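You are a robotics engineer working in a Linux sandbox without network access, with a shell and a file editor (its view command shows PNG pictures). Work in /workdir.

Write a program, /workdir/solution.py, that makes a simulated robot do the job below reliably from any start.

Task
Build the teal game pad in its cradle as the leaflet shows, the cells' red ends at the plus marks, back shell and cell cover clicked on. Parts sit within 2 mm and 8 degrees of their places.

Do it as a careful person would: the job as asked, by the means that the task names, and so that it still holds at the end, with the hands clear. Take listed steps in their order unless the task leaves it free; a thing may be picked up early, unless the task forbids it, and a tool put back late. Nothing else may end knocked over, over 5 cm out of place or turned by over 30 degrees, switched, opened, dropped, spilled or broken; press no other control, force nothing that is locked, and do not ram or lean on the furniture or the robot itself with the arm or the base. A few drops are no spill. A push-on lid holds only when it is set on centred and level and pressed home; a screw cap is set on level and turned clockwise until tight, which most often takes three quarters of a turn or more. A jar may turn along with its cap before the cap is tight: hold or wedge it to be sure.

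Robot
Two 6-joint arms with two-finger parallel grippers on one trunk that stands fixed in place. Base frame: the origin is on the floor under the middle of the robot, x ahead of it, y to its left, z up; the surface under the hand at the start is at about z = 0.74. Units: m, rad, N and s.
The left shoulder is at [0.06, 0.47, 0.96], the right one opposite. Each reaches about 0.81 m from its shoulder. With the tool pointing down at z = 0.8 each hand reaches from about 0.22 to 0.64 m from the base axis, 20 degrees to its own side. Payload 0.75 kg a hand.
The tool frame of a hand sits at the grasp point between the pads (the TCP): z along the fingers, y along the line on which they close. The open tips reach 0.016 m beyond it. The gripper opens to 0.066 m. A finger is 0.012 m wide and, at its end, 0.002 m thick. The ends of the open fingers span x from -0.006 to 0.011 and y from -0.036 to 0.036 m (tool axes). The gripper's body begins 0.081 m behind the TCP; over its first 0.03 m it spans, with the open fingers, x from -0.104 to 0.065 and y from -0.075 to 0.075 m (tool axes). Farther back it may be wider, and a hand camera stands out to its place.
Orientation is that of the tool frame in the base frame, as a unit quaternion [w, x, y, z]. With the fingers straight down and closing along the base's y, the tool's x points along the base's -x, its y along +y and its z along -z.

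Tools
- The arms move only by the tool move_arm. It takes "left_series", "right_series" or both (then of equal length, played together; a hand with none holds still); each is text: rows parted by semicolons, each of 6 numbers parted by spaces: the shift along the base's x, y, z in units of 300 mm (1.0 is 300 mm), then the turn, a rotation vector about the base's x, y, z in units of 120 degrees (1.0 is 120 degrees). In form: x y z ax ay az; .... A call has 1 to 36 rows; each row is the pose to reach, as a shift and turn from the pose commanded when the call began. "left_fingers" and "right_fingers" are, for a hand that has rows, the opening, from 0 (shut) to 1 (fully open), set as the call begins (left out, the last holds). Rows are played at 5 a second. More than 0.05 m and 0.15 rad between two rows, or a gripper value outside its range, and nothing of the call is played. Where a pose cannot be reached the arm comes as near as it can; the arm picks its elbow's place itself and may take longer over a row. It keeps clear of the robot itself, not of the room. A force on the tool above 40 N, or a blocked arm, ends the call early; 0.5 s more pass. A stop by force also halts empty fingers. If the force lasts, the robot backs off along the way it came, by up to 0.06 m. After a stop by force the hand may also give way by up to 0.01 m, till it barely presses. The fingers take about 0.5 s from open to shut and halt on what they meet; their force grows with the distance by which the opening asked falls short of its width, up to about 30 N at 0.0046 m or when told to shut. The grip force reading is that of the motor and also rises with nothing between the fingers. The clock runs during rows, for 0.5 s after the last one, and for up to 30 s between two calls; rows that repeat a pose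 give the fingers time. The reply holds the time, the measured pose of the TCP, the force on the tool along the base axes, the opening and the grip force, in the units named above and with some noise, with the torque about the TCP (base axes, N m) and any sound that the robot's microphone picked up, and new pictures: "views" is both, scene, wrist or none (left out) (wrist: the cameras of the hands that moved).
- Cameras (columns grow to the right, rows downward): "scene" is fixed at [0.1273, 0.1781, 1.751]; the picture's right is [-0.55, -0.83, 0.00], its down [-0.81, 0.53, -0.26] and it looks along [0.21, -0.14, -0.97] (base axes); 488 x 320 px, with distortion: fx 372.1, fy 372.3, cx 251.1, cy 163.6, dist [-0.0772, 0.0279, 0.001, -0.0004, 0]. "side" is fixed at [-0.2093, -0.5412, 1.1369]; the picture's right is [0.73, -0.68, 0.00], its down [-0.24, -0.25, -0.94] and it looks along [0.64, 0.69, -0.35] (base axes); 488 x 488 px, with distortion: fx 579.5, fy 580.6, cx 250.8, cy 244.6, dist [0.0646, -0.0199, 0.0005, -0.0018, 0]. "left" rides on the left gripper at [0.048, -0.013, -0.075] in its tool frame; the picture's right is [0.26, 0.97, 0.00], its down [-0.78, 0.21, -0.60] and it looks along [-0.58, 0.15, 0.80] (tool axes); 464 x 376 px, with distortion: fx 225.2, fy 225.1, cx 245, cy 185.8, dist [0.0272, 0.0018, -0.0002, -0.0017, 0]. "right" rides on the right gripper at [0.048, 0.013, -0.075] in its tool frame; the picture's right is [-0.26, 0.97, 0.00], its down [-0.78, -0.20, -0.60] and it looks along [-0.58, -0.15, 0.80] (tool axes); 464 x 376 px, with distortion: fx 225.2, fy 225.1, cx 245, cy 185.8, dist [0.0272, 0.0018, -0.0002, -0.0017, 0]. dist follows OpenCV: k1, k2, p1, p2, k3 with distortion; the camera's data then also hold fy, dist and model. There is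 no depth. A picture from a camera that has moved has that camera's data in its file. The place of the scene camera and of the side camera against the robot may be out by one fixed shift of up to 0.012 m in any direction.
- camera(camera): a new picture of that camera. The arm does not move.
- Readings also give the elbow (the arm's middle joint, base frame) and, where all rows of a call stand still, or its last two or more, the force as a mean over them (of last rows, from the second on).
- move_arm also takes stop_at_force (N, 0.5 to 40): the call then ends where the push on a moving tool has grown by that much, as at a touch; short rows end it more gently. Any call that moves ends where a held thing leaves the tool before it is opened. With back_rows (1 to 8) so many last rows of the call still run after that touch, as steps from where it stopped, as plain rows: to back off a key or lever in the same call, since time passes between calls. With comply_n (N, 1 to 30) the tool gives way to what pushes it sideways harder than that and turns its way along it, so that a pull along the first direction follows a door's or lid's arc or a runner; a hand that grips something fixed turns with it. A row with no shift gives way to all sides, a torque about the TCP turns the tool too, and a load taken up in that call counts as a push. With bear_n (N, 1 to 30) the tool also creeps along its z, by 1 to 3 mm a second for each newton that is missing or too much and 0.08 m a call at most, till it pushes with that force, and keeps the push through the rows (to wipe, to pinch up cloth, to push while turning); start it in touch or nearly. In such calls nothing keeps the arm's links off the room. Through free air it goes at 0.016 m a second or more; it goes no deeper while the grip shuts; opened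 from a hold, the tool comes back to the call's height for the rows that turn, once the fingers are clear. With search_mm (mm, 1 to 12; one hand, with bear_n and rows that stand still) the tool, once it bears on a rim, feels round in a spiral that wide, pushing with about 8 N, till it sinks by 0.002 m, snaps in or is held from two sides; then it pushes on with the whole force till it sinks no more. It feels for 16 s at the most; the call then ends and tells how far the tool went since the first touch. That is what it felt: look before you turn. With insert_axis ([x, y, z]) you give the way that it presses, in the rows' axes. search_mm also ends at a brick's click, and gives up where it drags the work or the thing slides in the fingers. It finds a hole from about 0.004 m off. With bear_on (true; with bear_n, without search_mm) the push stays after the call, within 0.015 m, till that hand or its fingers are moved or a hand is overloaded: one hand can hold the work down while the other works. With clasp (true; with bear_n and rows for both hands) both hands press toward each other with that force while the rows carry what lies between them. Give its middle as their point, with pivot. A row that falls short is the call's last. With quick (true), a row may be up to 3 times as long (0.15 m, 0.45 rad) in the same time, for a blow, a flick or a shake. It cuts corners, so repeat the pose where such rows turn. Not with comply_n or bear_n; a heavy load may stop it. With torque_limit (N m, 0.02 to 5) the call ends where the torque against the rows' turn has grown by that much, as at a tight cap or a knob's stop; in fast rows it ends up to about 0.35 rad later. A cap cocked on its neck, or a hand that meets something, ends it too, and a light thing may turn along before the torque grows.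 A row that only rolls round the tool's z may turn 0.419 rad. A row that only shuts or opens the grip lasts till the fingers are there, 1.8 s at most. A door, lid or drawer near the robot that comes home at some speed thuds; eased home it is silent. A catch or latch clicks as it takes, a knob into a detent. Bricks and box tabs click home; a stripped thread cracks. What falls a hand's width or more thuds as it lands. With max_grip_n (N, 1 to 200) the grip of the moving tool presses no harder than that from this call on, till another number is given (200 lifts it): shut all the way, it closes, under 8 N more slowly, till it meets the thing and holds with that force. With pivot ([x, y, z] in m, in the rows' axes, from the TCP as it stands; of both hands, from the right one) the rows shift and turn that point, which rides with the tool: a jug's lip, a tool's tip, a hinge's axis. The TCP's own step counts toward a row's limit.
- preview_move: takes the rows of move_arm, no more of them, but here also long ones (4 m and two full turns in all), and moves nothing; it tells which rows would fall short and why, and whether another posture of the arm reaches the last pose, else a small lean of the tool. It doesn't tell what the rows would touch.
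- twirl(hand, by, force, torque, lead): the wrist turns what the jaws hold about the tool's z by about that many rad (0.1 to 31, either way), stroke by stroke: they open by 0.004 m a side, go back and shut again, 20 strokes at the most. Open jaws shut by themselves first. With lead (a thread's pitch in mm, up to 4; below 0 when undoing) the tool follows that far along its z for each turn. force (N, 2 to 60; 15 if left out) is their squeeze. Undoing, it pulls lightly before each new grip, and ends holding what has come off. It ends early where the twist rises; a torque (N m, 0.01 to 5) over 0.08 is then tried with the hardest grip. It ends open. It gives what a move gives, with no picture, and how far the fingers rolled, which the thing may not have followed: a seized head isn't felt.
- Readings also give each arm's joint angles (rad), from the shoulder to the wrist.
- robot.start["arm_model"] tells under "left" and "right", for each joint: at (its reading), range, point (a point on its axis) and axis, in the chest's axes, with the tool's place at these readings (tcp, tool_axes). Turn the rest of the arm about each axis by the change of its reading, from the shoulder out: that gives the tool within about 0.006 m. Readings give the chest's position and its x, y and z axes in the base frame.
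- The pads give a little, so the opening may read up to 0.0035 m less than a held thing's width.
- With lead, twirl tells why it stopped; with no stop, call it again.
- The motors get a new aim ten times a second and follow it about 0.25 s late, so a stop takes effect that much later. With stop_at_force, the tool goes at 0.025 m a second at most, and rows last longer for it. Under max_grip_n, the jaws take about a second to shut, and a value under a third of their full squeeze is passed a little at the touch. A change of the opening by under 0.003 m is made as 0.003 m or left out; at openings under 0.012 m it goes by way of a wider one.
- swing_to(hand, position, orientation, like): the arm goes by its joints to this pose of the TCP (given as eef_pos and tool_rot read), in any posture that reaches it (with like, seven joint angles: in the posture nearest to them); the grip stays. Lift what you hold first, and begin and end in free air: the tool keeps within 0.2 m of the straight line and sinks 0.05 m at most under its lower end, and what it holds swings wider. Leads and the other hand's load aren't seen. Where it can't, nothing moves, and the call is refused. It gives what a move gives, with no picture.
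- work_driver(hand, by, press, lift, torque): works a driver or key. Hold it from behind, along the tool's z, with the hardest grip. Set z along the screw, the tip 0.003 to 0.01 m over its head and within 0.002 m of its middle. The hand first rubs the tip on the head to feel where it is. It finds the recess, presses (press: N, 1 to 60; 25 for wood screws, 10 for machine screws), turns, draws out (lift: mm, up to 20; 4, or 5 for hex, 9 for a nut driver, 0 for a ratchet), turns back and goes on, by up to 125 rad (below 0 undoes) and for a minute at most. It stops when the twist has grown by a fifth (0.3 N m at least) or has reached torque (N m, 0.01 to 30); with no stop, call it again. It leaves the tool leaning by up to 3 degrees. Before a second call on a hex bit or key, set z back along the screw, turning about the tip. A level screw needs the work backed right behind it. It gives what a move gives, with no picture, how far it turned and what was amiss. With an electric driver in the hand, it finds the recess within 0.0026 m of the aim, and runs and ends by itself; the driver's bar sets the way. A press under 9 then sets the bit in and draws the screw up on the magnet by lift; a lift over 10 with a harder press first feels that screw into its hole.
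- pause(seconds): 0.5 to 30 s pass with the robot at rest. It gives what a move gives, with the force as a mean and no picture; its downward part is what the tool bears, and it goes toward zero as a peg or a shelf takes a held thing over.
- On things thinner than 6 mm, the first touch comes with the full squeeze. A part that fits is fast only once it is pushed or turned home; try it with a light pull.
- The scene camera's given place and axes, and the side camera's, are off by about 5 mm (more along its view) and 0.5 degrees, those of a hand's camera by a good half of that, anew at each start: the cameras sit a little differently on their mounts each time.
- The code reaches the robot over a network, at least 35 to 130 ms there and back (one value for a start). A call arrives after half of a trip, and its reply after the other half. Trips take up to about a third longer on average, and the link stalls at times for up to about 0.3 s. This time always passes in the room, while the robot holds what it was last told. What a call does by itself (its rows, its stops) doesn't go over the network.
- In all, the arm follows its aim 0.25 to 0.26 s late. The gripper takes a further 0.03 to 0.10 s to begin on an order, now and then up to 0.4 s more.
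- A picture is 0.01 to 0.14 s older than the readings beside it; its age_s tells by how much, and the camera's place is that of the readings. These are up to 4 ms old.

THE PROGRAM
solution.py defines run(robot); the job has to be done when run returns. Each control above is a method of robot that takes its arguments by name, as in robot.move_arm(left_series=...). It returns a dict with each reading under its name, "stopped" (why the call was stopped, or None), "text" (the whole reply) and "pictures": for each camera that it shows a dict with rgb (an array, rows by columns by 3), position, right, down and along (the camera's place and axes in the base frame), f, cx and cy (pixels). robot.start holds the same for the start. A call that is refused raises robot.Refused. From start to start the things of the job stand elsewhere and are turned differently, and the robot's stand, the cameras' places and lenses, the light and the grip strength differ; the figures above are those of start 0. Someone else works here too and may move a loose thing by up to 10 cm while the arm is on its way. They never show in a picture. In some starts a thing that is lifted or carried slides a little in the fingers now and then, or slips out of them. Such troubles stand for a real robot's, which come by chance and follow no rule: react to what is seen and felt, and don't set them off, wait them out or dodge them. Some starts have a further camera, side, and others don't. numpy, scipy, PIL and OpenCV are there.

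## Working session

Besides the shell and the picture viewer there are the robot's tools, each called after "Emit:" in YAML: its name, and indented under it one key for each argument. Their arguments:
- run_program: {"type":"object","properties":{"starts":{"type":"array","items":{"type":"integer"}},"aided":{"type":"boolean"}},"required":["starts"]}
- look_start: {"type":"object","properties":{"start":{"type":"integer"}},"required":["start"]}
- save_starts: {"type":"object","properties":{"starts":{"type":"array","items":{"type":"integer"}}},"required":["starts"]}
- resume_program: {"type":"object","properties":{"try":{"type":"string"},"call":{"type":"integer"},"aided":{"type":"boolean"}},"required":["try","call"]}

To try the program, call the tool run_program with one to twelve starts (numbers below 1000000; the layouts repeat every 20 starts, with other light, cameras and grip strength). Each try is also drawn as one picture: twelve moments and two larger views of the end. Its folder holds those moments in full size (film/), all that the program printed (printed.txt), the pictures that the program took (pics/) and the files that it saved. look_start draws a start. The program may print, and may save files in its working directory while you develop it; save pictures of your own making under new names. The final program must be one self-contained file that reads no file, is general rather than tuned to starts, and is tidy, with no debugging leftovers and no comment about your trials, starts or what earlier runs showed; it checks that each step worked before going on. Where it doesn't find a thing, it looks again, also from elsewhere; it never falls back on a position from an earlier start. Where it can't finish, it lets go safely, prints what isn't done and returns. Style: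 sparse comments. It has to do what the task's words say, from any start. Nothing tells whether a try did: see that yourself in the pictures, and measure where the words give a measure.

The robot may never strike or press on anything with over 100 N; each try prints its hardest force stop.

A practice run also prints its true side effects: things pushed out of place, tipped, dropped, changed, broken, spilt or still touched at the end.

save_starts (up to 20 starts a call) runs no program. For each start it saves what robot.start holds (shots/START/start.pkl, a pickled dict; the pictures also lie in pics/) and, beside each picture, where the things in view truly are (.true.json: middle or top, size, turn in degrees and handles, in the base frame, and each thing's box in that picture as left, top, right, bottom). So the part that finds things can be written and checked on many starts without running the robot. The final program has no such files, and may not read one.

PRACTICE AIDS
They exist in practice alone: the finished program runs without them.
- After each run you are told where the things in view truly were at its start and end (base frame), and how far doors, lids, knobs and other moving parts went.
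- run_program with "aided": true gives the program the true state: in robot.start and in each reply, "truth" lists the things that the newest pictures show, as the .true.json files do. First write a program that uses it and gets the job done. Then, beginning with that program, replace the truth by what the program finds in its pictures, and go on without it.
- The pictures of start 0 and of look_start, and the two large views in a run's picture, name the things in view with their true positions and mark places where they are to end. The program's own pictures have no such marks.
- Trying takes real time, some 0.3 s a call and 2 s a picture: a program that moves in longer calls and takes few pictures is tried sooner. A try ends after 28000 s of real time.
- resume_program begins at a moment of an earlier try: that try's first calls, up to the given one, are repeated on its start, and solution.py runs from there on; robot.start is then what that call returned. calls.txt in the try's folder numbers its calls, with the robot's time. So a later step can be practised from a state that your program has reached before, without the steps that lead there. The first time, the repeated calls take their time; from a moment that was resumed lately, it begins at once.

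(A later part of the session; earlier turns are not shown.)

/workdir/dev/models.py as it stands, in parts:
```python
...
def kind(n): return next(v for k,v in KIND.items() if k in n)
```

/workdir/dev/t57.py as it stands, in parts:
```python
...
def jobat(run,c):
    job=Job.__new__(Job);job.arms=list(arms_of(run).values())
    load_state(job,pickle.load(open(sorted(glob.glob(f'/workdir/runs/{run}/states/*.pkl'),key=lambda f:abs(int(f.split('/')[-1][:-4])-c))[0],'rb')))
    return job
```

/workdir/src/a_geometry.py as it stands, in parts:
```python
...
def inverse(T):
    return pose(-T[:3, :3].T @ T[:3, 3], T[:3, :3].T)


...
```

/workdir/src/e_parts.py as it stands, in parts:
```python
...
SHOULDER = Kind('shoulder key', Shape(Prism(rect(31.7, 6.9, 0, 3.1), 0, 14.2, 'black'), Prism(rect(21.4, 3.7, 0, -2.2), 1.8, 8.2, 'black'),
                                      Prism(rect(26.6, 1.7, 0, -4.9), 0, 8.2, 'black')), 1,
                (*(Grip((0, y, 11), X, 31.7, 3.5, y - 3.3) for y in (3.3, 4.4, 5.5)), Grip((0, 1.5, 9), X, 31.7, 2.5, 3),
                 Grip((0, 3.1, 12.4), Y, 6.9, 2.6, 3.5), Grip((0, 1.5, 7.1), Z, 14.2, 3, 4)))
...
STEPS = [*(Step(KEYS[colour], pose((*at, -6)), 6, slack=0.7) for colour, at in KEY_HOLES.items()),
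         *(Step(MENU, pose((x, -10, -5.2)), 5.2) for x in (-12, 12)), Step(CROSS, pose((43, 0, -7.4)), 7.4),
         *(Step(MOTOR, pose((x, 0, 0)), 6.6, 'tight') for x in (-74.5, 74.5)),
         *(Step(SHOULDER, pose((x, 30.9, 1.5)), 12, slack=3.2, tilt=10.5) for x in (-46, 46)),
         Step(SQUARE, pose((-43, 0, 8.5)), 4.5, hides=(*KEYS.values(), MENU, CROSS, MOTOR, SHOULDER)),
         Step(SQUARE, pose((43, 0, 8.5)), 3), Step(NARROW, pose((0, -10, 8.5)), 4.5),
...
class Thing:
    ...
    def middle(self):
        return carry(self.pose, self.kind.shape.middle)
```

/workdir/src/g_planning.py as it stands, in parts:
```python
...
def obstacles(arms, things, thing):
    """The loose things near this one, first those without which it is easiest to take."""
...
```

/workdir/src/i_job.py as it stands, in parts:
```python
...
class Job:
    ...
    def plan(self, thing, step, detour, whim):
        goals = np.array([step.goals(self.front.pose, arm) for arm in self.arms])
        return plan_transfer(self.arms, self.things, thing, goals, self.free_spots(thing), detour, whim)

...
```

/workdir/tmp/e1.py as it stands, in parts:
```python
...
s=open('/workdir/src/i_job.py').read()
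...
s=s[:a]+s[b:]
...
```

```bash
cd /workdir && cat src/g_planning.py; cat dev/t57.py; ls runs/027_start61/states | sort -n | tr '\n' ' '
```

```text
# ---------------------------------------------------------------- planning

MAT = np.array([390.0, 640.0])
TRUNK = 176.0
FALLEN = 35
CHANCE = np.random.default_rng(0)
PICK_STROKE, RELEASE_STROKE = 11.0, 3.5
HAND_CORNERS = np.vstack([BODY[ConvexHull(BODY).vertices], on_fingers(finger_section(TIP[2]), FULL_GAP)[:, 1::2].reshape(-1, 3)])
VIEW_TURNS = np.array([aimed((0, 0, 0), yaw, lean) @ turned(X, side) for yaw, lean, side in itertools.product(
    range(0, 360, 20), range(-30, 61, 6), range(-24, 25, 12))])


class Relief:
    """The heights of the known things round a spot, a cell to the millimetre."""
    HALF = 230
    MARGINS = ((0, 0.2, 12), (1, 0.5, 2.5), (2, 0.8, 1.2), (3, 1.1, 0.6), (5, 1.4, 0.3))

    def __init__(self, things, spot):
        self.origin = spot[:2] - self.HALF
        self.heights = np.full((2 * self.HALF,) * 2, TABLE, np.float32)
        for thing in things:
            points = carry(thing.pose, thing.kind.shape.skin[0])
            np.maximum.at(self.heights, self.cells(points), points[:, 2].astype(np.float32))
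        self.widened = {}

    def cells(self, points):
        at = np.clip(points[..., :2] - self.origin, 0, 2 * self.HALF - 1).astype(int)
        return at[..., 0], at[..., 1]

    def above(self, points, radius):
        """How far the points lie above the highest thing within the radius."""
        if radius not in self.widened:
            form = cv2.MORPH_ELLIPSE if radius < 8 else cv2.MORPH_RECT
            self.widened[radius] = cv2.dilate(self.heights, cv2.getStructuringElement(form, (2 * radius + 1,) * 2))
        return points[..., 2] - self.widened[radius][self.cells(points)]

    def footing(self, shape, T):
        """How far the shape must be lifted from T to lie on what is there."""
        return max(0.0, -np.percentile(self.above(carry(T, shape.skin[0][:400]), 0), 12))

    def clash(self, shape, poses):
        """A cost for each pose in which the shape would come down on something."""
        points = carry_all(poses, shape.skin[0][:400]) * (1, 1, 0) + Z * TABLE
        return 30 * (self.above(points, 3) < -1).any(1)

    def crowding(self, tools, widths, stroke):
        """A cost for each tool pose that grows as the hand comes near things."""
        cost = np.zeros(len(tools))
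        for width in np.unique(widths):
            same = widths == width
            hand = np.vstack([on_fingers(FINGER_SKIN, min(gap, FULL_GAP)).reshape(-1, 3) for gap in (width, width + stroke)])
            points = carry_all(tools[same], hand)
            for radius, margin, price in self.MARGINS:
                cost[same] += price * np.clip(margin - self.above(points, radius).min(1), 0, 3 if radius == 0 else 1)
        room = self.above(carry_all(tools, BODY), 16).min(1)
        return cost + np.where(room < 6, np.inf, 6 * np.exp(-np.maximum(room, 0) / 10))

    def stroke(self, tool, width):
        """How far the fingers have room to open."""
        return min((11, 9, 7, 5.5, 4), key=lambda stroke: (1 + stroke / 10) * self.crowding(tool[None], np.array([width]), stroke)[0] + 25 / stroke)


def strain(arm, tools):
    """A cost for each tool pose that grows toward the limits of the arm, the trunk and the leaflets behind the mat."""
    q = arm.joints_for(tools)
    spare = np.minimum(q - LOWEST, HIGHEST - q)
    cost = (np.array([2, 2.5, 7, 2, 3, 4]) * np.exp(-np.maximum(spare, -0.03) / (0.1, 0.06, 0.12, 0.2, 0.12, 0.12))).sum(-1)
    x, y, z = np.moveaxis(carry_all(tools, HAND_CORNERS), -1, 0)
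    behind = x - (arm.mat[0] + MAT[0] / 2) - 0.5 * (z - TABLE) + 30 * (abs(y - arm.mat[1]) > MAT[1] / 2 + 90)
    cost += np.clip(behind.max(1) / 15 + 1, 0, 2.5) ** 2
    barred = (x < TRUNK) | (np.hypot(x - arm.shoulder[0], y - arm.shoulder[1]) < 165)
    barred |= (abs(y - arm.mat[1]) > MAT[1] / 2 + 40) & (z < TABLE + 45) & (HAND_CORNERS[:, 2] < 0)
    return np.where((spare < (0.05, -0.03, 0.01, 0.1, 0.05, 0.1)).any(-1) | barred.any(1), np.inf, cost)


def grasp_costs(arm, kind, poses, relief, stroke):
    """The cost of each grasp of the part in each of the poses, and the tool's poses for them."""
    grasps, widths, _ = kind.grasps
    tools = poses[:, None] @ grasps
    cost = np.full(tools.shape[:2], np.inf)
    lean = np.degrees(np.arccos(np.clip(-tools[..., 2, 2], -1, 1)))
    k = np.nonzero((lean < 56) & (abs(tools[..., 2, 1]) < 0.6))
    if len(k[0]):
        sight = np.degrees(np.arccos(-tools[k][:, 2, :3] @ unit(TIP - arm.mount[:3, 3])))
        tilt = np.degrees(np.arcsin(tools[k][:, 2, 1]))
        cost[k] = (lean[k] / 28) ** 2 + (np.maximum(sight - 22, 0) / 26) ** 2 + (tilt / 15) ** 2
        cost[k] += np.maximum(strain(arm, tools[k]), strain(arm, lifted(tools[k], 65)))
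    k = np.nonzero(cost < 25)
    if len(k[0]):
        cost[k] += relief.crowding(tools[k], widths[k[1]], stroke)
    return np.where(cost < 25, cost, np.inf), tools


def cheapest(cost, tools):
    """For each arm and grasp the least cost over the poses, and the tool's pose for it."""
    arms, grasps = np.indices(cost[:, 0].shape)
    best = arms, cost.argmin(1), grasps
    return cost[best], tools[best]


@dataclass
class Transfer:
    """One grasp that takes a thing from where it lies to its seat or to a spot on the mat."""
    cost: float
    arm: Arm
    thing: Thing
    number: int
    pick: np.ndarray
    put: np.ndarray
    seats: bool

    def __post_init__(self):
        self.grasp, self.width, _ = (column[self.number] for column in self.thing.kind.grasps)


def leaning_on(rest, shape, tilts):
    """The rest, tilted by each of the angles about either level axis and set on the plane, with a cost for each."""
    poses = [(turned(axis, tilt) @ rest, (tilt / 9) ** 2) for tilt in tilts for axis in (X, Y)[:1 + bool(tilt)]]
    return [lifted(T, -carry(T, shape.corners)[:, 2].min()) for T, _ in poses], np.array([cost for _, cost in poses])


def plan_transfer(arms, things, thing, goals, spots, detour, whim=0.0):
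    """The best first leg toward one of either arm's goals: straight there, or to a free spot from which the thing is taken anew.

    A thing that has fallen over is stood up in one or more legs, and may be let go with a tilt."""
    kind, others = thing.kind, [other for other in things if other is not thing]

    def costs(poses, relief, stroke):
        each = zip(arms, np.broadcast_to(poses, (len(arms), *poses.shape[-3:])))
        return [np.array(column) for column in zip(*(grasp_costs(arm, kind, own, relief, stroke) for arm, own in each))]

    here, own = Relief(others, thing.middle), kind.grasps[2] + whim * CHANCE.random(len(kind.grasps[2]))
    for stroke in (PICK_STROKE, PICK_STROKE / 2):
        first, picks = cheapest(*costs(thing.pose @ kind.symmetries, here, stroke))
        if (own + first).min() < 12:
            break
    last, puts = cheapest(*costs(goals, Relief(others, goals[0, 0, :3, 3]), RELEASE_STROKE))
    onward = own + 1.5 * (last + [strain(arm, tools) for arm, tools in zip(arms, puts)])
    seats = np.ones(last.shape, bool)
    fallen = kind.tumble(thing.pose) > FALLEN
    yaws = np.array([turned(Z, yaw) for yaw in range(0, 360, 30 if fallen else 15)])
    rests = sorted((rest for rest in kind.rests if kind.tumble(rest) < 135), key=kind.tumble) if fallen else kind.rests[:1]
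    for rest in rests if np.isfinite(first).any() else ():
        if (first + onward).min() <= max(onward.min() + (own + first).min() + detour, 45 * (rest is not kind.rests[0])) < np.inf:
            break
        tilted, wobble = leaning_on(rest, kind.shape, (0, -10, 10, -20, 20) if fallen else (0,))
        for spot, before in itertools.product(spots[:3 if fallen else 5], [onward]):
            poses = np.vstack([pose((*spot, TABLE)) @ yaws @ T for T in tilted])
            there = Relief(others, poses[0, :3, 3])
            cost, tools = costs(poses, there, PICK_STROKE)
            cost += there.clash(kind.shape, poses)[:, None]
            later = (cost[:, :len(yaws)] + before[:, None]).min((0, 2))
            total, tools = cheapest(detour + 0.5 * own + 0.6 * cost + np.add.outer(wobble, later).reshape(-1, 1), tools)
            better = total < onward
            onward, puts[better], seats[better] = np.minimum(total, onward), tools[better], False
    best = np.unravel_index((first + onward).argmin(), first.shape)
    return Transfer((first + onward)[best], arms[best[0]], thing, best[1], picks[best], puts[best], seats[best])


def obstacles(arms, things, thing):
    """The loose things near this one, first those without which it is easiest to take."""
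    skin = cKDTree(carry(thing.pose, thing.kind.shape.skin[0]))
    gaps = {other: skin.query(carry(other.pose, other.kind.shape.skin[0][:2000]))[0].min()
            for other in things if other is not thing and other.local is None and other.sure}

    def ease(without):
        relief = Relief([other for other in things if other not in (thing, without)], thing.middle)
        return min(grasp_costs(arm, thing.kind, thing.pose @ thing.kind.symmetries, relief, PICK_STROKE / 2)[0].min() for arm in arms)

    costs = {other: ease(other) for other in gaps if gaps[other] < 110}
    return sorted((other for other in costs if np.isfinite(costs[other]) or gaps[other] < 40), key=lambda other: (costs[other], gaps[other]))


def viewpoint(arm, target, distance, ray, yaw=None):
    """A pose from which the hand's camera sees the target, about along the ray: (cost, pose)."""
    tools = VIEW_TURNS.copy()
    rays = tools[:, :3, :3] @ unit([-0.4, -0.1 * arm.sign, 0.92])
    tools[:, :3, 3] = target - distance * rays - tools[:, :3, :3] @ arm.mount[:3, 3]
    low = np.maximum(SAFE_HEIGHT - carry_all(tools, HAND_CORNERS)[..., 2].min(1), 0)
    tools[:, :3, 3] -= rays * (low / np.maximum(-rays[:, 2], 0.3))[:, None]
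    cost = strain(arm, tools) + (angle(rays, ray) / 16) ** 2 + low / 60
    if yaw is None:
        cost += 0.3 * abs(arm.joints_for(tools) - arm.q).max(1)
    else:
        cost += (angle(tools[:, :3, 1], aimed(target, yaw)[:3, 1]) / 25) ** 2
    return cost.min(), tools[cost.argmin()]
exec(open('/workdir/dev/logs.py').read())
import time
K={k.name:k for k in [*KEYS.values(),MENU,CROSS,MOTOR,SHOULDER,SQUARE,NARROW,BOARD,CELL,BACK,COVER,FRONT,CRADLE]}
def state(run,c):
    A=arms_of(run);arms=list(A.values())
    fs=sorted(glob.glob(f'/workdir/runs/{run}/states/*.pkl'),key=lambda f:abs(int(f.split('/')[-1][:-4])-c))
    st=pickle.load(open(fs[0],'rb'))
    return arms,[Thing(K[n],T,None if s is None else STEPS[s],*L) for n,T,s,*L in st['things']]
_r=open('/workdir/dev/rec.py').read();exec(_r[_r.index('KINDS ='):_r.index('def restore')])
def jobat(run,c):
    job=Job.__new__(Job);job.arms=list(arms_of(run).values())
    load_state(job,pickle.load(open(sorted(glob.glob(f'/workdir/runs/{run}/states/*.pkl'),key=lambda f:abs(int(f.split('/')[-1][:-4])-c))[0],'rb')))
    return job
48.pkl 73.pkl 75.pkl 78.pkl 90.pkl 124.pkl 147.pkl 160.pkl 177.pkl 198.pkl 221.pkl 247.pkl 291.pkl 330.pkl 342.pkl 377.pkl 381.pkl 385.pkl 389.pkl 393.pkl 
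```

```bash
cd /workdir && cat src/e_parts.py; cat src/b_arm.py
```

```text
# ---------------------------------------------------------------- parts

ROUND = 24
KEY_HOLES = {'pink': (-57.5, 0), 'orange': (-43, 14.5), 'purple': (-28.5, 0), 'white': (-43, -14.5)}
OUTLINE, HOLLOW = rect(176, 60, corner=16.5), rect(170.8, 54.8, corner=13.9)


@dataclass
class Grip:
    """Two faces to pinch: the point between them, the line across, and how far the tips should pass the point."""
    centre: tuple
    across: np.ndarray
    width: float
    reach: float
    cost: float = 0.0


@dataclass(eq=False)
class Kind:
    """A kind of part; it looks the same after a 1/turns turn about its z."""
    name: str
    shape: Shape
    turns: int = 1
    grips: tuple = ()
    squeeze: float = 30.0
    down: tuple = (0, 0, -1)
    level: float = TABLE

    @property
    def clarity(self):
        """The least support at which a fit counts; glossy black parts show faint edges."""
        return 0.27 if self.shape.prisms[0].colour == 'black' else 0.37

    @cached_property
    def symmetries(self):
        return np.array([turned(Z, 360 * k / self.turns) for k in range(self.turns)])

    def tumble(self, T):
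        """By how many degrees it is turned over from the way in which it usually lies."""
        return angle(T[2, :3] @ self.symmetries[:, :3, :3], -np.array(self.down)).min()

    @cached_property
    def rests(self):
        """The poses in which it lies steady on a level plane through the origin, the usual one first."""
        centre = self.shape.centroid
        hull = ConvexHull(self.shape.corners - centre)
        tipped = unit(hull.equations[:, None, :3] + 0.08 * np.vstack([np.eye(3), -np.eye(3)]))
        steady = (tipped @ hull.points[hull.vertices].T).max(2).min(1) > -hull.equations[:, 3] - 0.01
        faces, found = sorted(hull.equations[steady], key=lambda face: -face[:3] @ self.down), []
        for *down, depth in faces:
            down = (np.hypot(*down[:2]), 0, down[2]) if self.turns == ROUND else down
            if depth > 1.32 * faces[0][3] and all(angle(S[:3, :3] @ down, -R[2, :3]) > 9 for R in found for S in self.symmetries):
                R = Rotation.align_vectors(-Z, down)[0].as_matrix()
                found.append(pose(-depth * Z - R @ centre, R))
        return found

    @cached_property
    def grasps(self):
        """Tool poses in the part's frame, with their widths and costs."""
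        found = []
        for grip, sign in itertools.product(self.grips, (1, -1)):
            across = sign * grip.across
            fingers = on_fingers(FINGER_SKIN, grip.width + 2.4).reshape(-1, 3)
            for R, back in itertools.product(about(across, np.radians(np.arange(0, 360, 6))), (0, 0.3, 0.6, 0.9)):
                R = np.c_[np.cross(across, R @ -Z), across, R @ -Z]
                G = pose(grip.centre - R @ (TIP - Z * grip.reach * (1 - back)), R)
                tight = [self.shape.inside(carry(G, fingers + Z * room)).any() for room in (0.8, 1.6, 2.4)]
                if not tight[0]:
                    found.append((G, grip.width, grip.cost + 1.5 * back + 2 * back ** 2 + 1.3 * sum(tight)))
        return [np.array(column) for column in zip(*found)]


def front_shell():
    holes = [disc(12.4, *at) for at in KEY_HOLES.values()] + [plus(28.6, 10.3, 43)]
    holes += [rect(11.7, 7.7, x, -10) for x in (-12, 12)]
    wall = np.vstack([[(-57.1, 30)], np.roll(OUTLINE, -7, 0), [(57.1, 30), (57.1, 27.4)],
                      np.roll(HOLLOW, -7, 0)[::-1], [(-57.1, 27.4)]])
    prisms = [Prism(OUTLINE, -2.4, 0, 'teal', holes), Prism(OUTLINE, 0, 1.8, 'teal', [HOLLOW]),
              Prism(wall, 1.8, 10.5, 'teal'), Prism(rect(69.8, 2.6, 0, 28.7), 1.8, 10.5, 'teal'),
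              Prism(rect(6, 6, -43), 0, 11.3, 'teal'), Prism(rect(6, 6, 0, -10), 0, 11.3, 'teal')]
    for side in (-1, 1):
        prisms += [Prism(disc(19, 74.5 * side), 0, 6.6, 'teal', [disc(14.4, 74.5 * side)]),
                   Prism(disc(7.6, 16 * side, 19.5), 0, 12.9, 'teal'), Prism(disc(3.6, 16 * side, 19.5), 12.9, 18.9, 'teal')]
    return Kind('front shell', Shape(*prisms, spacing=1.5))


def round_key(colour):
    shape = Shape(Prism(disc(11.1), 0, 6, colour), Prism(disc(15.1), 6, 7.1, colour), Prism(disc(10.9), 7.1, 14.5, colour))
    grips = Grip((0, 0, 12), Y, 10.9, 3), Grip((0, 0, 0.5), Y, 11.1, 4, 3), Grip((0, 0, 8), Y, 15.1, 3, 3)
    return Kind(colour + ' key', shape, ROUND, grips)


def contact_pad(name, outline, dots, turns, grips):
    prisms = [Prism(disc(4.9, *at), 2.9, 3.9, 'black') for at in dots]
    return Kind(name, Shape(Prism(outline, 0, 3.9, 'pad', [rect(6.6, 6.6)]), *prisms), turns, grips, 10, level=TABLE + 14)


def circuit_board():
    prisms = [Prism(rect(126, 48, corner=3.5), 0, 1.6, 'green', [disc(4.8, x, 19.5) for x in (-16, 16)]),
              Prism(rect(56.2, 37.6, 0, -3.25), 1.6, 3.7, 'holder'),
              Prism(rect(14.4, 14.4, -46.1), 1.6, 2.6, 'black'), Prism(rect(15.6, 17.8, 52.1), 1.6, 4.2, 'steel')]
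    for side in (-1, 1):
        prisms += [Prism(rect(2.4, 37.6, 26.9 * side, -3.25), 1.6, 12.85, 'holder'),
                   Prism(plus(9.5, 2.6, 35.1, 8.8 * side - 3.25), 0.6, 1.6, 'holder')]
        prisms += [Prism(rect(5.9, 2.4, 18 * side, 17.6 * k - 3.25), 3.7, 10.5, 'holder') for k in (-1, 0, 1)]
    grips = [Grip((0, y, 9), X, 56.2, 4, cost) for y, cost in ((-3.25, 0.3), (-11, 1.5), (3, 0), (9, 0.3))]
    grips += [Grip((x, -3.25, 8.5), Y, 37.6, 4, 3) for x in (-22.5, 22.5)]
    return Kind('board', Shape(*prisms, spacing=1.5), 1, grips)


FRONT = front_shell()
PLATE = Prism(rect(199, 83.1), -14.6, -9.9, 'wood')
CRADLE = Kind('cradle', Shape(PLATE, *[Prism(rect(24, 70, x), -9.9, 2, 'wood') for x in (-80, 80)], spacing=4))
CRADLED = Shape(*FRONT.shape.prisms, PLATE, spacing=1.5)
KEYS = {colour: round_key(colour) for colour in KEY_HOLES}
MENU = Kind('menu key', Shape(Prism(rect(10.8, 6.7), 0, 5.2, 'grey'), Prism(rect(14.1, 10.05), 5.2, 6.4, 'grey'),
                              Prism(rect(11.3, 7.35), 6.4, 13.5, 'grey')), 2,
            (Grip((0, 0, 11.2), Y, 7.35, 3), Grip((0, 0, 11.2), X, 11.3, 3), Grip((0, 0, 0), Y, 6.7, 3.5, 2), Grip((0, 0, 0), X, 10.8, 3.5, 2),
             Grip((0, 0, 7), Y, 10.05, 3, 3), Grip((0, 0, 7), X, 14.1, 3, 3)))
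CROSS = Kind('cross key', Shape(Prism(plus(27.2, 9), 0, 7.4, 'black'), Prism(disc(34.1), 7.4, 8.6, 'black'),
                                Prism(disc(25.6), 8.6, 16, 'black'), Prism(rect(5.95, 5.95), 16, 18.8, 'black')), 4,
             [Grip((0, 0, 14.2), spin(Z * a) @ Y, 25.6, 2.8) for a in np.arange(6) * np.pi / 12] + [Grip((0, 0, 3), Y, 27.2, 3, 1)])
MOTOR = Kind('motor', Shape(Prism(disc(13.6), 0, 17, 'steel'), Prism(disc(3), 17, 18.3, 'steel', drawn='none'),
                            Prism(disc(12.5), 18.3, 23.9, 'brass')), ROUND, (Grip((0, 0, 16), Y, 13.6, 4), Grip((0, 0, 8), Y, 13.6, 4, 1)))
SHOULDER = Kind('shoulder key', Shape(Prism(rect(31.7, 6.9, 0, 3.1), 0, 14.2, 'black'), Prism(rect(21.4, 3.7, 0, -2.2), 1.8, 8.2, 'black'),
                                      Prism(rect(26.6, 1.7, 0, -4.9), 0, 8.2, 'black')), 1,
                (*(Grip((0, y, 11), X, 31.7, 3.5, y - 3.3) for y in (3.3, 4.4, 5.5)), Grip((0, 1.5, 9), X, 31.7, 2.5, 3),
                 Grip((0, 3.1, 12.4), Y, 6.9, 2.6, 3.5), Grip((0, 1.5, 7.1), Z, 14.2, 3, 4)))
SQUARE = contact_pad('square pad', rect(42, 42, corner=10.4), [(14.5, 0), (0, 14.5), (-14.5, 0), (0, -14.5)], 4,
                     (Grip((0, 0, 2.2), Y, 42, 2.4),))
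NARROW = contact_pad('narrow pad', rect(38, 15.1, corner=4.4), [(12, 0), (-12, 0)], 2,
                     (Grip((0, 0, 2.2), Y, 15.1, 3), Grip((0, 0, 2.2), X, 38, 3, 1)))
BOARD = circuit_board()
CELL = Kind('cell', Shape(Prism(disc(14.15), -24.3, 15, 'yellow'), Prism(disc(14.15), 15, 24.3, 'red'),
                          Prism(disc(5), 24.3, 25.3, 'steel', drawn='none')), ROUND,
            [Grip((0, 0, z), Y, 14.15, 3, abs(z) / 8) for z in (0, -5, 5)], down=(1, 0, 0))
BACK = Kind('back shell', Shape(Prism(OUTLINE, 0, 21.6, 'teal', [HOLLOW]),
                                Prism(OUTLINE, 21.6, 24, 'teal', [rect(57.6, 43.6)], 'top'), spacing=1.5), 2,
            [Grip((x, 0, 19), Y, 60, 6, abs(x) / 20) for x in (0, -20, 20)] + [Grip((58.4, y, 22), X, 59.2, 5, 3) for y in (0, -8, 8)],
            20, level=TABLE + 1.5)
COVER = Kind('cover', Shape(Prism(rect(56.6, 42.6), 0, 2.2, 'black', drawn='none'),
                            Prism(rect(63, 49, corner=4.6), 2.2, 9.3, 'black'), spacing=1.5), 2,
             [Grip((x, 0, 7), Y, 49, 3, abs(x) / 8) for x in (0, -10, 10)], 20)


@dataclass(eq=False)
class Step:
    """A part's seat in the front shell's frame, how far it slides in, and whether it is loose, tight or snaps.

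    It is steered by its base, goes in corner first by the tilt, and may be let go as far above the seat as the slack says.
    The kinds that it hides are looked over first."""
    kind: Kind
    seat: np.ndarray
    stroke: float
    fit: str = 'loose'
    base: Kind = FRONT
    slack: float = 0.0
    tilt: float = 0.0
    hides: tuple = ()

    def goals(self, shell, arm):
        return lifted(shell @ self.seat @ self.kind.symmetries @ turned(Y, arm.sign * self.tilt), self.slack)

    def nearest_seat(self, local):
        return min(self.seat @ self.kind.symmetries, key=lambda seat: np.linalg.norm(difference(seat, local)[3:]))


STEPS = [*(Step(KEYS[colour], pose((*at, -6)), 6, slack=0.7) for colour, at in KEY_HOLES.items()),
         *(Step(MENU, pose((x, -10, -5.2)), 5.2) for x in (-12, 12)), Step(CROSS, pose((43, 0, -7.4)), 7.4),
         *(Step(MOTOR, pose((x, 0, 0)), 6.6, 'tight') for x in (-74.5, 74.5)),
         *(Step(SHOULDER, pose((x, 30.9, 1.5)), 12, slack=3.2, tilt=10.5) for x in (-46, 46)),
         Step(SQUARE, pose((-43, 0, 8.5)), 4.5, hides=(*KEYS.values(), MENU, CROSS, MOTOR, SHOULDER)),
         Step(SQUARE, pose((43, 0, 8.5)), 3), Step(NARROW, pose((0, -10, 8.5)), 4.5),
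         Step(BOARD, pose((0, 0, 12.9)), 6, hides=(SQUARE, NARROW, MOTOR, SHOULDER)),
         *(Step(CELL, turned(Y, 90, (-0.5, y, 23.7)), 8, 'snap', BOARD) for y in (5.55, -12.05)),
         Step(BACK, pose((0, 0, 10.5)), 3, 'snap', hides=(BOARD, MOTOR)),
         Step(COVER, pose((0, 0, 32.3)), 2.2, 'snap', BACK)]


@dataclass(eq=False)
class Thing:
    kind: Kind
    pose: np.ndarray
    step: Step = None
    local: np.ndarray = None
    sure: bool = True

    @property
    def middle(self):
        return carry(self.pose, self.kind.shape.middle)


# ---------------------------------------------------------------- arms

UPPER_ARM, ELBOW_BEND, FOREARM, HAND = np.hypot(300, 60), np.arctan2(60, 300), 300.0, 199.8
LOWEST = np.array([-3.0, -1.5, 0.42, -2.9, 0.2, -3.05])
HIGHEST = np.array([3.0, 1.21, 2.9, 2.9, 2.15, 3.05])
STIFFNESS = np.array([165, 280, 450, 50, 160, 15]) * 1000.0
FULL_GAP = 66.0
SAFE_HEIGHT = 803.0
DRIFT_STEP = np.repeat([3, 0.015], 3)
DOWN = np.diag([-1.0, 1.0, -1.0])


class Setback(Exception):
    """Something went otherwise than planned; the step is tried anew."""


def about(axis, angles):
    return Rotation.from_rotvec(np.multiply.outer(np.ravel(angles), axis)).as_matrix().reshape(np.shape(angles) + (3, 3))


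def aimed(at, yaw=0.0, lean=0.0):
    """A tool pose with the fingers down, leaning away from the camera's side, turned about the vertical."""
    return pose(at, spin(Z * np.radians(yaw)) @ spin(-Y * np.radians(lean)) @ DOWN)


class Arm:
    """One arm: its kinematics with their calibration, and moves that allow for sag and friction."""

    def __init__(self, robot, side):
        self.robot, self.side = robot, side
        self.sign = -1 if side == 'left' else 1
        self.shoulder = np.array([60.0, -470.0 * self.sign, 960.0])
        along = unit([-0.577, -0.1528 * self.sign, 0.8024])
        right = unit(np.cross(along, Z))
        self.nominal_mount = pose((48.2, 12.7 * self.sign, -74.7), np.c_[right, np.cross(along, right), along])
        self.mount = self.nominal_mount.copy()
        self.errors = np.zeros(6)
        self.encoder_bias = np.zeros(6)
        self.drift_doubt = 1.0
        self.home = aimed((270, -330 * self.sign, 960))
        self.mat = np.array([500.0, 0.0])
        self.opening = FULL_GAP
        self.load = self.hold = None
        self.snaps = 0
        self.note(robot.start)
        self.lose_aim()

    def forward(self, q):
        q = np.moveaxis(np.asarray(q, float), -1, 0)
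        base = about(Z, self.sign * q[0])
        forearm = base @ about(Y, q[1] + q[2])
        R = forearm @ about(Z, self.sign * q[3]) @ about(Y, q[4]) @ about(Z, self.sign * q[5])
        T = np.zeros(R.shape[:-2] + (4, 4))
        T[..., :3, :3], T[..., 3, 3] = R, 1
        T[..., :3, 3] = self.shoulder + base @ about(Y, q[1]) @ (60, 0, 300) + FOREARM * forearm[..., 2] + HAND * R[..., 2]
        return T

    def backward(self, T):
        wrist = T[..., :3, 3] - HAND * T[..., :3, 2] - self.shoulder
        yaw = np.arctan2(wrist[..., 1], wrist[..., 0])
        cosine = ((wrist ** 2).sum(-1) - UPPER_ARM ** 2 - FOREARM ** 2) / (2 * UPPER_ARM * FOREARM)
        elbow = np.arccos(np.clip(cosine, -1, 1))
        upper = (np.arctan2(np.hypot(wrist[..., 0], wrist[..., 1]), wrist[..., 2])
                 - np.arctan2(FOREARM * np.sin(elbow), UPPER_ARM + FOREARM * np.cos(elbow)))
        M = np.swapaxes(about(Z, yaw) @ about(Y, upper + elbow), -1, -2) @ T[..., :3, :3]
        return np.stack([self.sign * yaw, upper - ELBOW_BEND, elbow + ELBOW_BEND,
                         self.sign * np.arctan2(M[..., 1, 2], M[..., 0, 2]), np.arccos(np.clip(M[..., 2, 2], -1, 1)),
                         self.sign * np.arctan2(M[..., 2, 1], -M[..., 2, 0])], -1)

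    def tool_at(self, q):
        return self.forward(q + self.errors)

    def joints_for(self, T):
        return self.backward(T) - self.errors

    @property
    def tool(self):
        return self.tool_at(self.q)

    @staticmethod
    def play(q):
        """How far the joints sag behind their aim, and the half width of their friction bands."""
        forearm = np.sin(q[1] + q[2])
        lever = 0.6 * np.sin(q[1] + ELBOW_BEND) + 0.3 * forearm
        return (np.array([0, 7.2 + 26.7 * lever, 10.4 * forearm - 3.7, 0, 1, 0]) / 1000,
                np.array([2.5, 10 + 14.5 * lever, 5.8, 2.5, 2.9, 2.5]) / 1000)

    def note(self, reply):
        self.reply = reply
        self.snaps += 'snap' in str(reply.get('heard'))
        self.gap = 1000 * reply[self.side + '_finger_gap']
        self.force = np.array(reply[self.side + '_force'])
        encoders = np.delete(reply[self.side + '_joint angles'], 2)
        shot = (reply.get('pictures') or {}).get(self.side)
        self.picture = Picture(shot) if shot else None
        if shot:
            self.q = self.backward(self.picture.read @ inverse(self.nominal_mount))
            self.encoder_bias += 0.3 * (self.q - encoders - self.encoder_bias)
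            self.picture.q, self.picture.gap, self.picture.arm = self.q, self.gap, self
            self.picture.pose = self.tool @ self.mount
            mask_fingers(self.picture, self.mount, self.gap)
        else:
            self.q = encoders + self.encoder_bias
        return self.picture

    def swing(self, q):
        """Goes by the joints; this also makes the commanded pose known."""
        T = self.forward(q)
        turn = Rotation.from_matrix(T[:3, :3]).as_quat(scalar_first=True)
        self.note(self.robot.swing_to(hand=self.side, position=list(T[:3, 3] / 1000), orientation=list(turn),
                                      like=list(np.insert(q, 2, 0))))
        self.aim, self.astray, self.drift_doubt = np.array(q), False, 1.0

    def lose_aim(self):
        self.aim, self.astray = self.q - self.play(self.q)[0], True

    def bounded(self, q):
        """Keeps the shoulder off its stop; the tool tilts a little so that its tips stay in place."""
        if q[1] > HIGHEST[1]:
            tip, q, others = carry(self.forward(q), TIP), np.r_[q[0], HIGHEST[1], q[2:]], [0, 2, 4]
            for _ in range(3):
                q[others] += np.clip(np.linalg.solve(self.jacobian(q, TIP)[:3, others], tip - carry(self.forward(q), TIP)), -0.1, 0.1)
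        return q

    def leads(self, path):
        """The aims that bring the joints along the path."""
        sag, band = self.play(self.q)
        lead, before, aims = np.clip(self.aim + sag - self.q, -band, band), self.q, []
        for q in path:
            sag, band = self.play(q)
            lead = np.clip(lead + 10 * (q - before), -band, band)
            aims.append(q - sag + lead)
            before = q
        return aims

    def play_rows(self, aims, opening=None, look=False, **options):
        """Plays joint aims as rows, with more rows between those that lie too far apart."""
        rows, before = [], self.aim
        for aim in map(self.bounded, aims):
            for n in itertools.count(1):
                steps = before + np.outer(np.arange(n + 1) / n, aim - before)
                poses = self.forward(steps)
                if all((np.linalg.norm(difference(B, A).reshape(2, 3), axis=1) < (48, 0.147)).all()
                       for A, B in zip(poses, poses[1:])):
                    break
            rows += zip(steps[1:], poses[1:])
            before = aim
        if opening is not None:
            self.opening = float(np.clip(opening, 0, FULL_GAP))
            options[self.side + '_fingers'] = self.opening / FULL_GAP
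        while rows:
            batch, rows = rows[:36], rows[36:]
            start = self.forward(self.aim)
            scale = np.repeat([300, np.radians(120)], 3)
            options[self.side + '_series'] = ';'.join(
                ' '.join(f'{x:.7f}' for x in difference(T, start) / scale) for _, T in batch)
            self.note(self.robot.move_arm(views='wrist' if look and not rows else 'none', **options))
            self.aim = batch[-1][0]
            if self.reply['stopped'] or any('out of reach' in key for key in self.reply):
                trace('stopped', self.reply['stopped'], [v for k, v in self.reply.items() if 'of reach' in k])  # dev
                self.lose_aim()
                raise Setback(f"the {self.side} arm stopped: {self.reply['stopped'] or 'out of reach'}")

    def follow(self, path, rest=1, free=True, **options):
        """Moves along a path of joint angles; in free air it learns from where the arm ends up."""
        path = [self.bounded(q) for q in path]
        aims, before = self.leads(path), self.tool
        self.play_rows(aims + aims[-1:] * rest, **options)
        record(self, path, free)  # dev
        self.drift_doubt += 0.03 + (0.03 * np.linalg.norm(difference(self.tool, before) * np.repeat([1, 200], 3))) ** 2
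        if free:
            gain = min(self.drift_doubt / (self.drift_doubt + 0.25), 0.8)
            change = np.clip(gain * difference(self.forward(self.q), self.forward(path[-1])), -DRIFT_STEP, DRIFT_STEP)
            self.drift_doubt = 0.25 * gain
            self.aim = self.aim + np.linalg.solve(self.jacobian(self.aim), change)

    def stay(self, rows=1, **options):
        self.play_rows([self.aim] * rows, **options)

    def relax(self):
        """Takes the push off without moving: the aim goes into the joints' friction bands."""
        sag, band = self.play(self.q)
        self.play_rows([self.q - sag + np.clip(self.aim + sag - self.q, -0.3 * band, 0.3 * band)] * 2)

    def jacobian(self, q, point=(0, 0, 0)):
        here = self.forward(q) @ pose(point)
        return np.array([difference(T @ pose(point), here) for T in self.forward(q + 1e-5 * np.eye(6))]).T * 1e5

    def push(self, newtons, **options):
        """Presses straight down with the fingertips, harder and harder, till something snaps."""
        rest, snaps, start = self.aim, self.snaps, self.tool @ pose(TIP)
        by_force = self.jacobian(self.q, TIP)[:3].T / STIFFNESS[:, None]
        outward, correction = unit((start[:3, 3] - self.shoulder) * (1, 1, 0)), 0.0
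        for force in np.arange(7, newtons + 1, 4):
            aim = rest + by_force @ (correction * outward - force * Z)
            self.play_rows([*np.linspace(self.aim, aim, 5)[1:], aim, aim])
            trace('   push', force, correction, difference(self.tool @ pose(TIP), start)[:3] @ np.c_[outward, np.cross(Z, outward), Z], self.force @ np.c_[outward, np.cross(Z, outward), Z])  # dev
            correction += 0.3 * np.sign(self.force @ outward) * max(abs(self.force @ outward) - 4, 0)
            if self.snaps > snaps:
                break
        self.play_rows(np.linspace(self.aim, rest, 4)[1:], **options)

    def line(self, T, step=12.0, start=None):
        """Joints along a straight way to T."""
        start = self.tool if start is None else start
        way = difference(T, start)
        n = int(max(np.linalg.norm(way[:3]) / step, np.linalg.norm(way[3:]) / 0.1)) + 1
        return list(self.joints_for(np.array([nudged(start, way * (k + 1) / n) for k in range(n)])))

    def creep(self, tools):
        """Joints along a short way on which the wrist spares shoulder and elbow from turning back, which upsets the height."""
        path, weights = [self.q], np.array([1, 1, 0.5, 10, 10, 10])
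        for T in tools:
            q = path[-1]
            way = difference(T @ pose(TIP), self.tool_at(q) @ pose(TIP))
            bounds = (-1, 0, min(0.6 - q[2], -1e-6), -1, -1, -1), (1, 1, 0, 1, 1, 1)
            path.append(q + lsq_linear(weights[:, None] * self.jacobian(q + self.errors, TIP), weights * way, bounds, 'bvls').x)
        return path[1:]

    def arc(self, q, start):
        """Joints along the way to q in joint space."""
        way = difference(self.tool_at(q), self.tool_at(start))
        n = int(max(np.linalg.norm(way[:3]) / 36, abs(q - start).max() / 0.125, np.linalg.norm(way[3:]) / 0.125)) + 1
        return [start + (q - start) * (k + 1) / n for k in range(n)]

    def go(self, T, step=6.0, **options):
        self.follow(self.line(T, step), **options)

    def headroom(self, T):
        """How far the hand and its load would be above the safe height."""
        points = [BODY, on_fingers(finger_section(TIP[2]), FULL_GAP).reshape(-1, 3)]
        if self.load:
            points.append(carry(self.hold, self.load.kind.shape.corners))
        return carry(T, np.vstack(points))[:, 2].min() - SAFE_HEIGHT

    def travel(self, T, **options):
        """Up, across and down to T."""
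        if self.astray:
            self.astray = False
            with contextlib.suppress(Setback):
                self.travel(self.home)
            self.astray = True
            self.swing(self.joints_for(self.home))
        up, over = (lifted(U, max(0, -self.headroom(U))) for U in (self.tool, T))
        path = self.line(up, 15)
        for q in self.arc(self.joints_for(over), path[-1]):
            U = self.tool_at(q)
            q[1] += min(0, self.headroom(U)) / np.linalg.norm(U[:2, 3] - self.shoulder[:2])
            path.append(q)
        self.follow(path + self.line(T, 12, over), **options)

    def holds(self, width):
        return width - 4.5 < self.gap < width + 1.5
```

```bash
cd /workdir && cat > dev/t97.py <<'E'
exec(open('/workdir/dev/t57.py').read())
def trace(*a): print(*a)
job=jobat('027_start61',377)
for t in job.things:
    if t.local is None: print(t.kind.name,t.middle.round(),t.sure)
print(job.last_seen)
job=jobat('027_start61',342)
sh=[t for t in job.things if t.kind is SHOULDER and not t.step]
print([t.middle for t in sh])
t0=time.time()
ob=obstacles(job.arms,job.things,sh[0]);print([o.kind.name for o in ob],time.time()-t0)
for o in ob[:2]:
    p=job.plan(o,next(s for s in STEPS if s.kind is o.kind),-99,1);print(o.kind.name,p.cost,p.seats,p.arm.side,(p.put@inverse(p.grasp))[:3,3],time.time()-t0)
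rest=[t for t in job.things if t is not ob[0]]
job.things=rest
p=job.plan(sh[0],STEPS[10],3,0);print(p.cost,p.seats,p.arm.side)
E
python dev/t97.py; grep -n "SETBACK\|STEP" runs/027_start61/trace.txt | tail -12 | cut -c1-200
```

```text
back shell [592.  -8. 754.] True
cover [402. 177. 744.] True
square pad [528. 194. 755.] True
square pad [541. 259. 754.] True
board [400. 300. 745.] True
cell [ 392. -100.  747.] True
cell [340. -37. 747.] True
narrow pad [517. 143. 755.] True
{Kind(name='shoulder key', shape=<__main__.Shape object at 0x7ff44d1ce990>, turns=1, grips=(Grip(centre=(0, 3.3, 11), across=array([1., 0., 0.]), width=31.7, reach=3.5, cost=0.0), Grip(centre=(0, 4.4, 11), across=array([1., 0., 0.]), width=31.7, reach=3.5, cost=1.1000000000000005), Grip(centre=(0, 5.5, 11), across=array([1., 0., 0.]), width=31.7, reach=3.5, cost=2.2), Grip(centre=(0, 1.5, 9), across=array([1., 0., 0.]), width=31.7, reach=2.5, cost=3), Grip(centre=(0, 3.1, 12.4), across=array([0., 1., 0.]), width=6.9, reach=2.6, cost=3.5), Grip(centre=(0, 1.5, 7.1), across=array([0., 0., 1.]), width=14.2, reach=3, cost=4)), squeeze=30.0, down=(0, 0, -1), level=740.0): array([655.95, -67.85, 745.7 ])}
[array([655.95, -67.85, 745.7 ]), array([315.11,  20.61, 747.1 ])]
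['back shell'] 0.5670692920684814
back shell -91.21302753892407 False right [ 386.01 -245.99  740.  ] 7.946630239486694
19.92887277053285 False right
429:[330] STEP shoulder key right 8.95 relay lean 0.19 0.0 [ 504.17 -147.75  745.63] width 31.7 True at [0.  3.3 7.5]
437:[342] STEP shoulder key left 5.76 seat lean 6.0 11.81 [315.11  20.61 747.1 ] width 31.7 True at [ 0.    3.34 10.65]
504:[377] STEP shoulder key left inf seat lean 0.61 10.74 [655.95 -67.85 745.7 ] width 31.7 True at [0.  3.3 7.5]
505:[377] SETBACK the shoulder key cannot be reached
507:[381] STEP shoulder key left inf seat lean 0.45 10.74 [655.87 -66.89 746.57] width 31.7 True at [0.  3.3 7.5]
508:[381] SETBACK the shoulder key cannot be reached
510:[385] STEP shoulder key left inf seat lean 0.35 10.74 [656.2  -66.34 746.08] width 31.7 True at [0.  3.3 7.5]
511:[385] SETBACK the shoulder key cannot be reached
513:[389] STEP shoulder key left inf seat lean 0.31 10.74 [656.25 -66.29 745.75] width 31.7 True at [0.  3.3 7.5]
514:[389] SETBACK the shoulder key cannot be reached
516:[393] STEP shoulder key left inf seat lean 0.3 10.74 [656.41 -66.58 746.17] width 31.7 True at [0.  3.3 7.5]
517:[393] SETBACK the shoulder key cannot be reached
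```

```bash
cd /workdir && cat build.sh && ./build.sh && python -c "import ast;ast.parse(open('solution.py').read())" && rm -rf src_028 && cp -r src src_028; df -h /workdir | tail -1; du -sh runs
```

```text
#!/bin/bash
cd /workdir; cat src/*.py dev/rec.py "$@" > solution.py; python -c "import ast;ast.parse(open('solution.py').read())"
/dev/vda        252G  6.1G   76G   8% /
4.4G	runs
```

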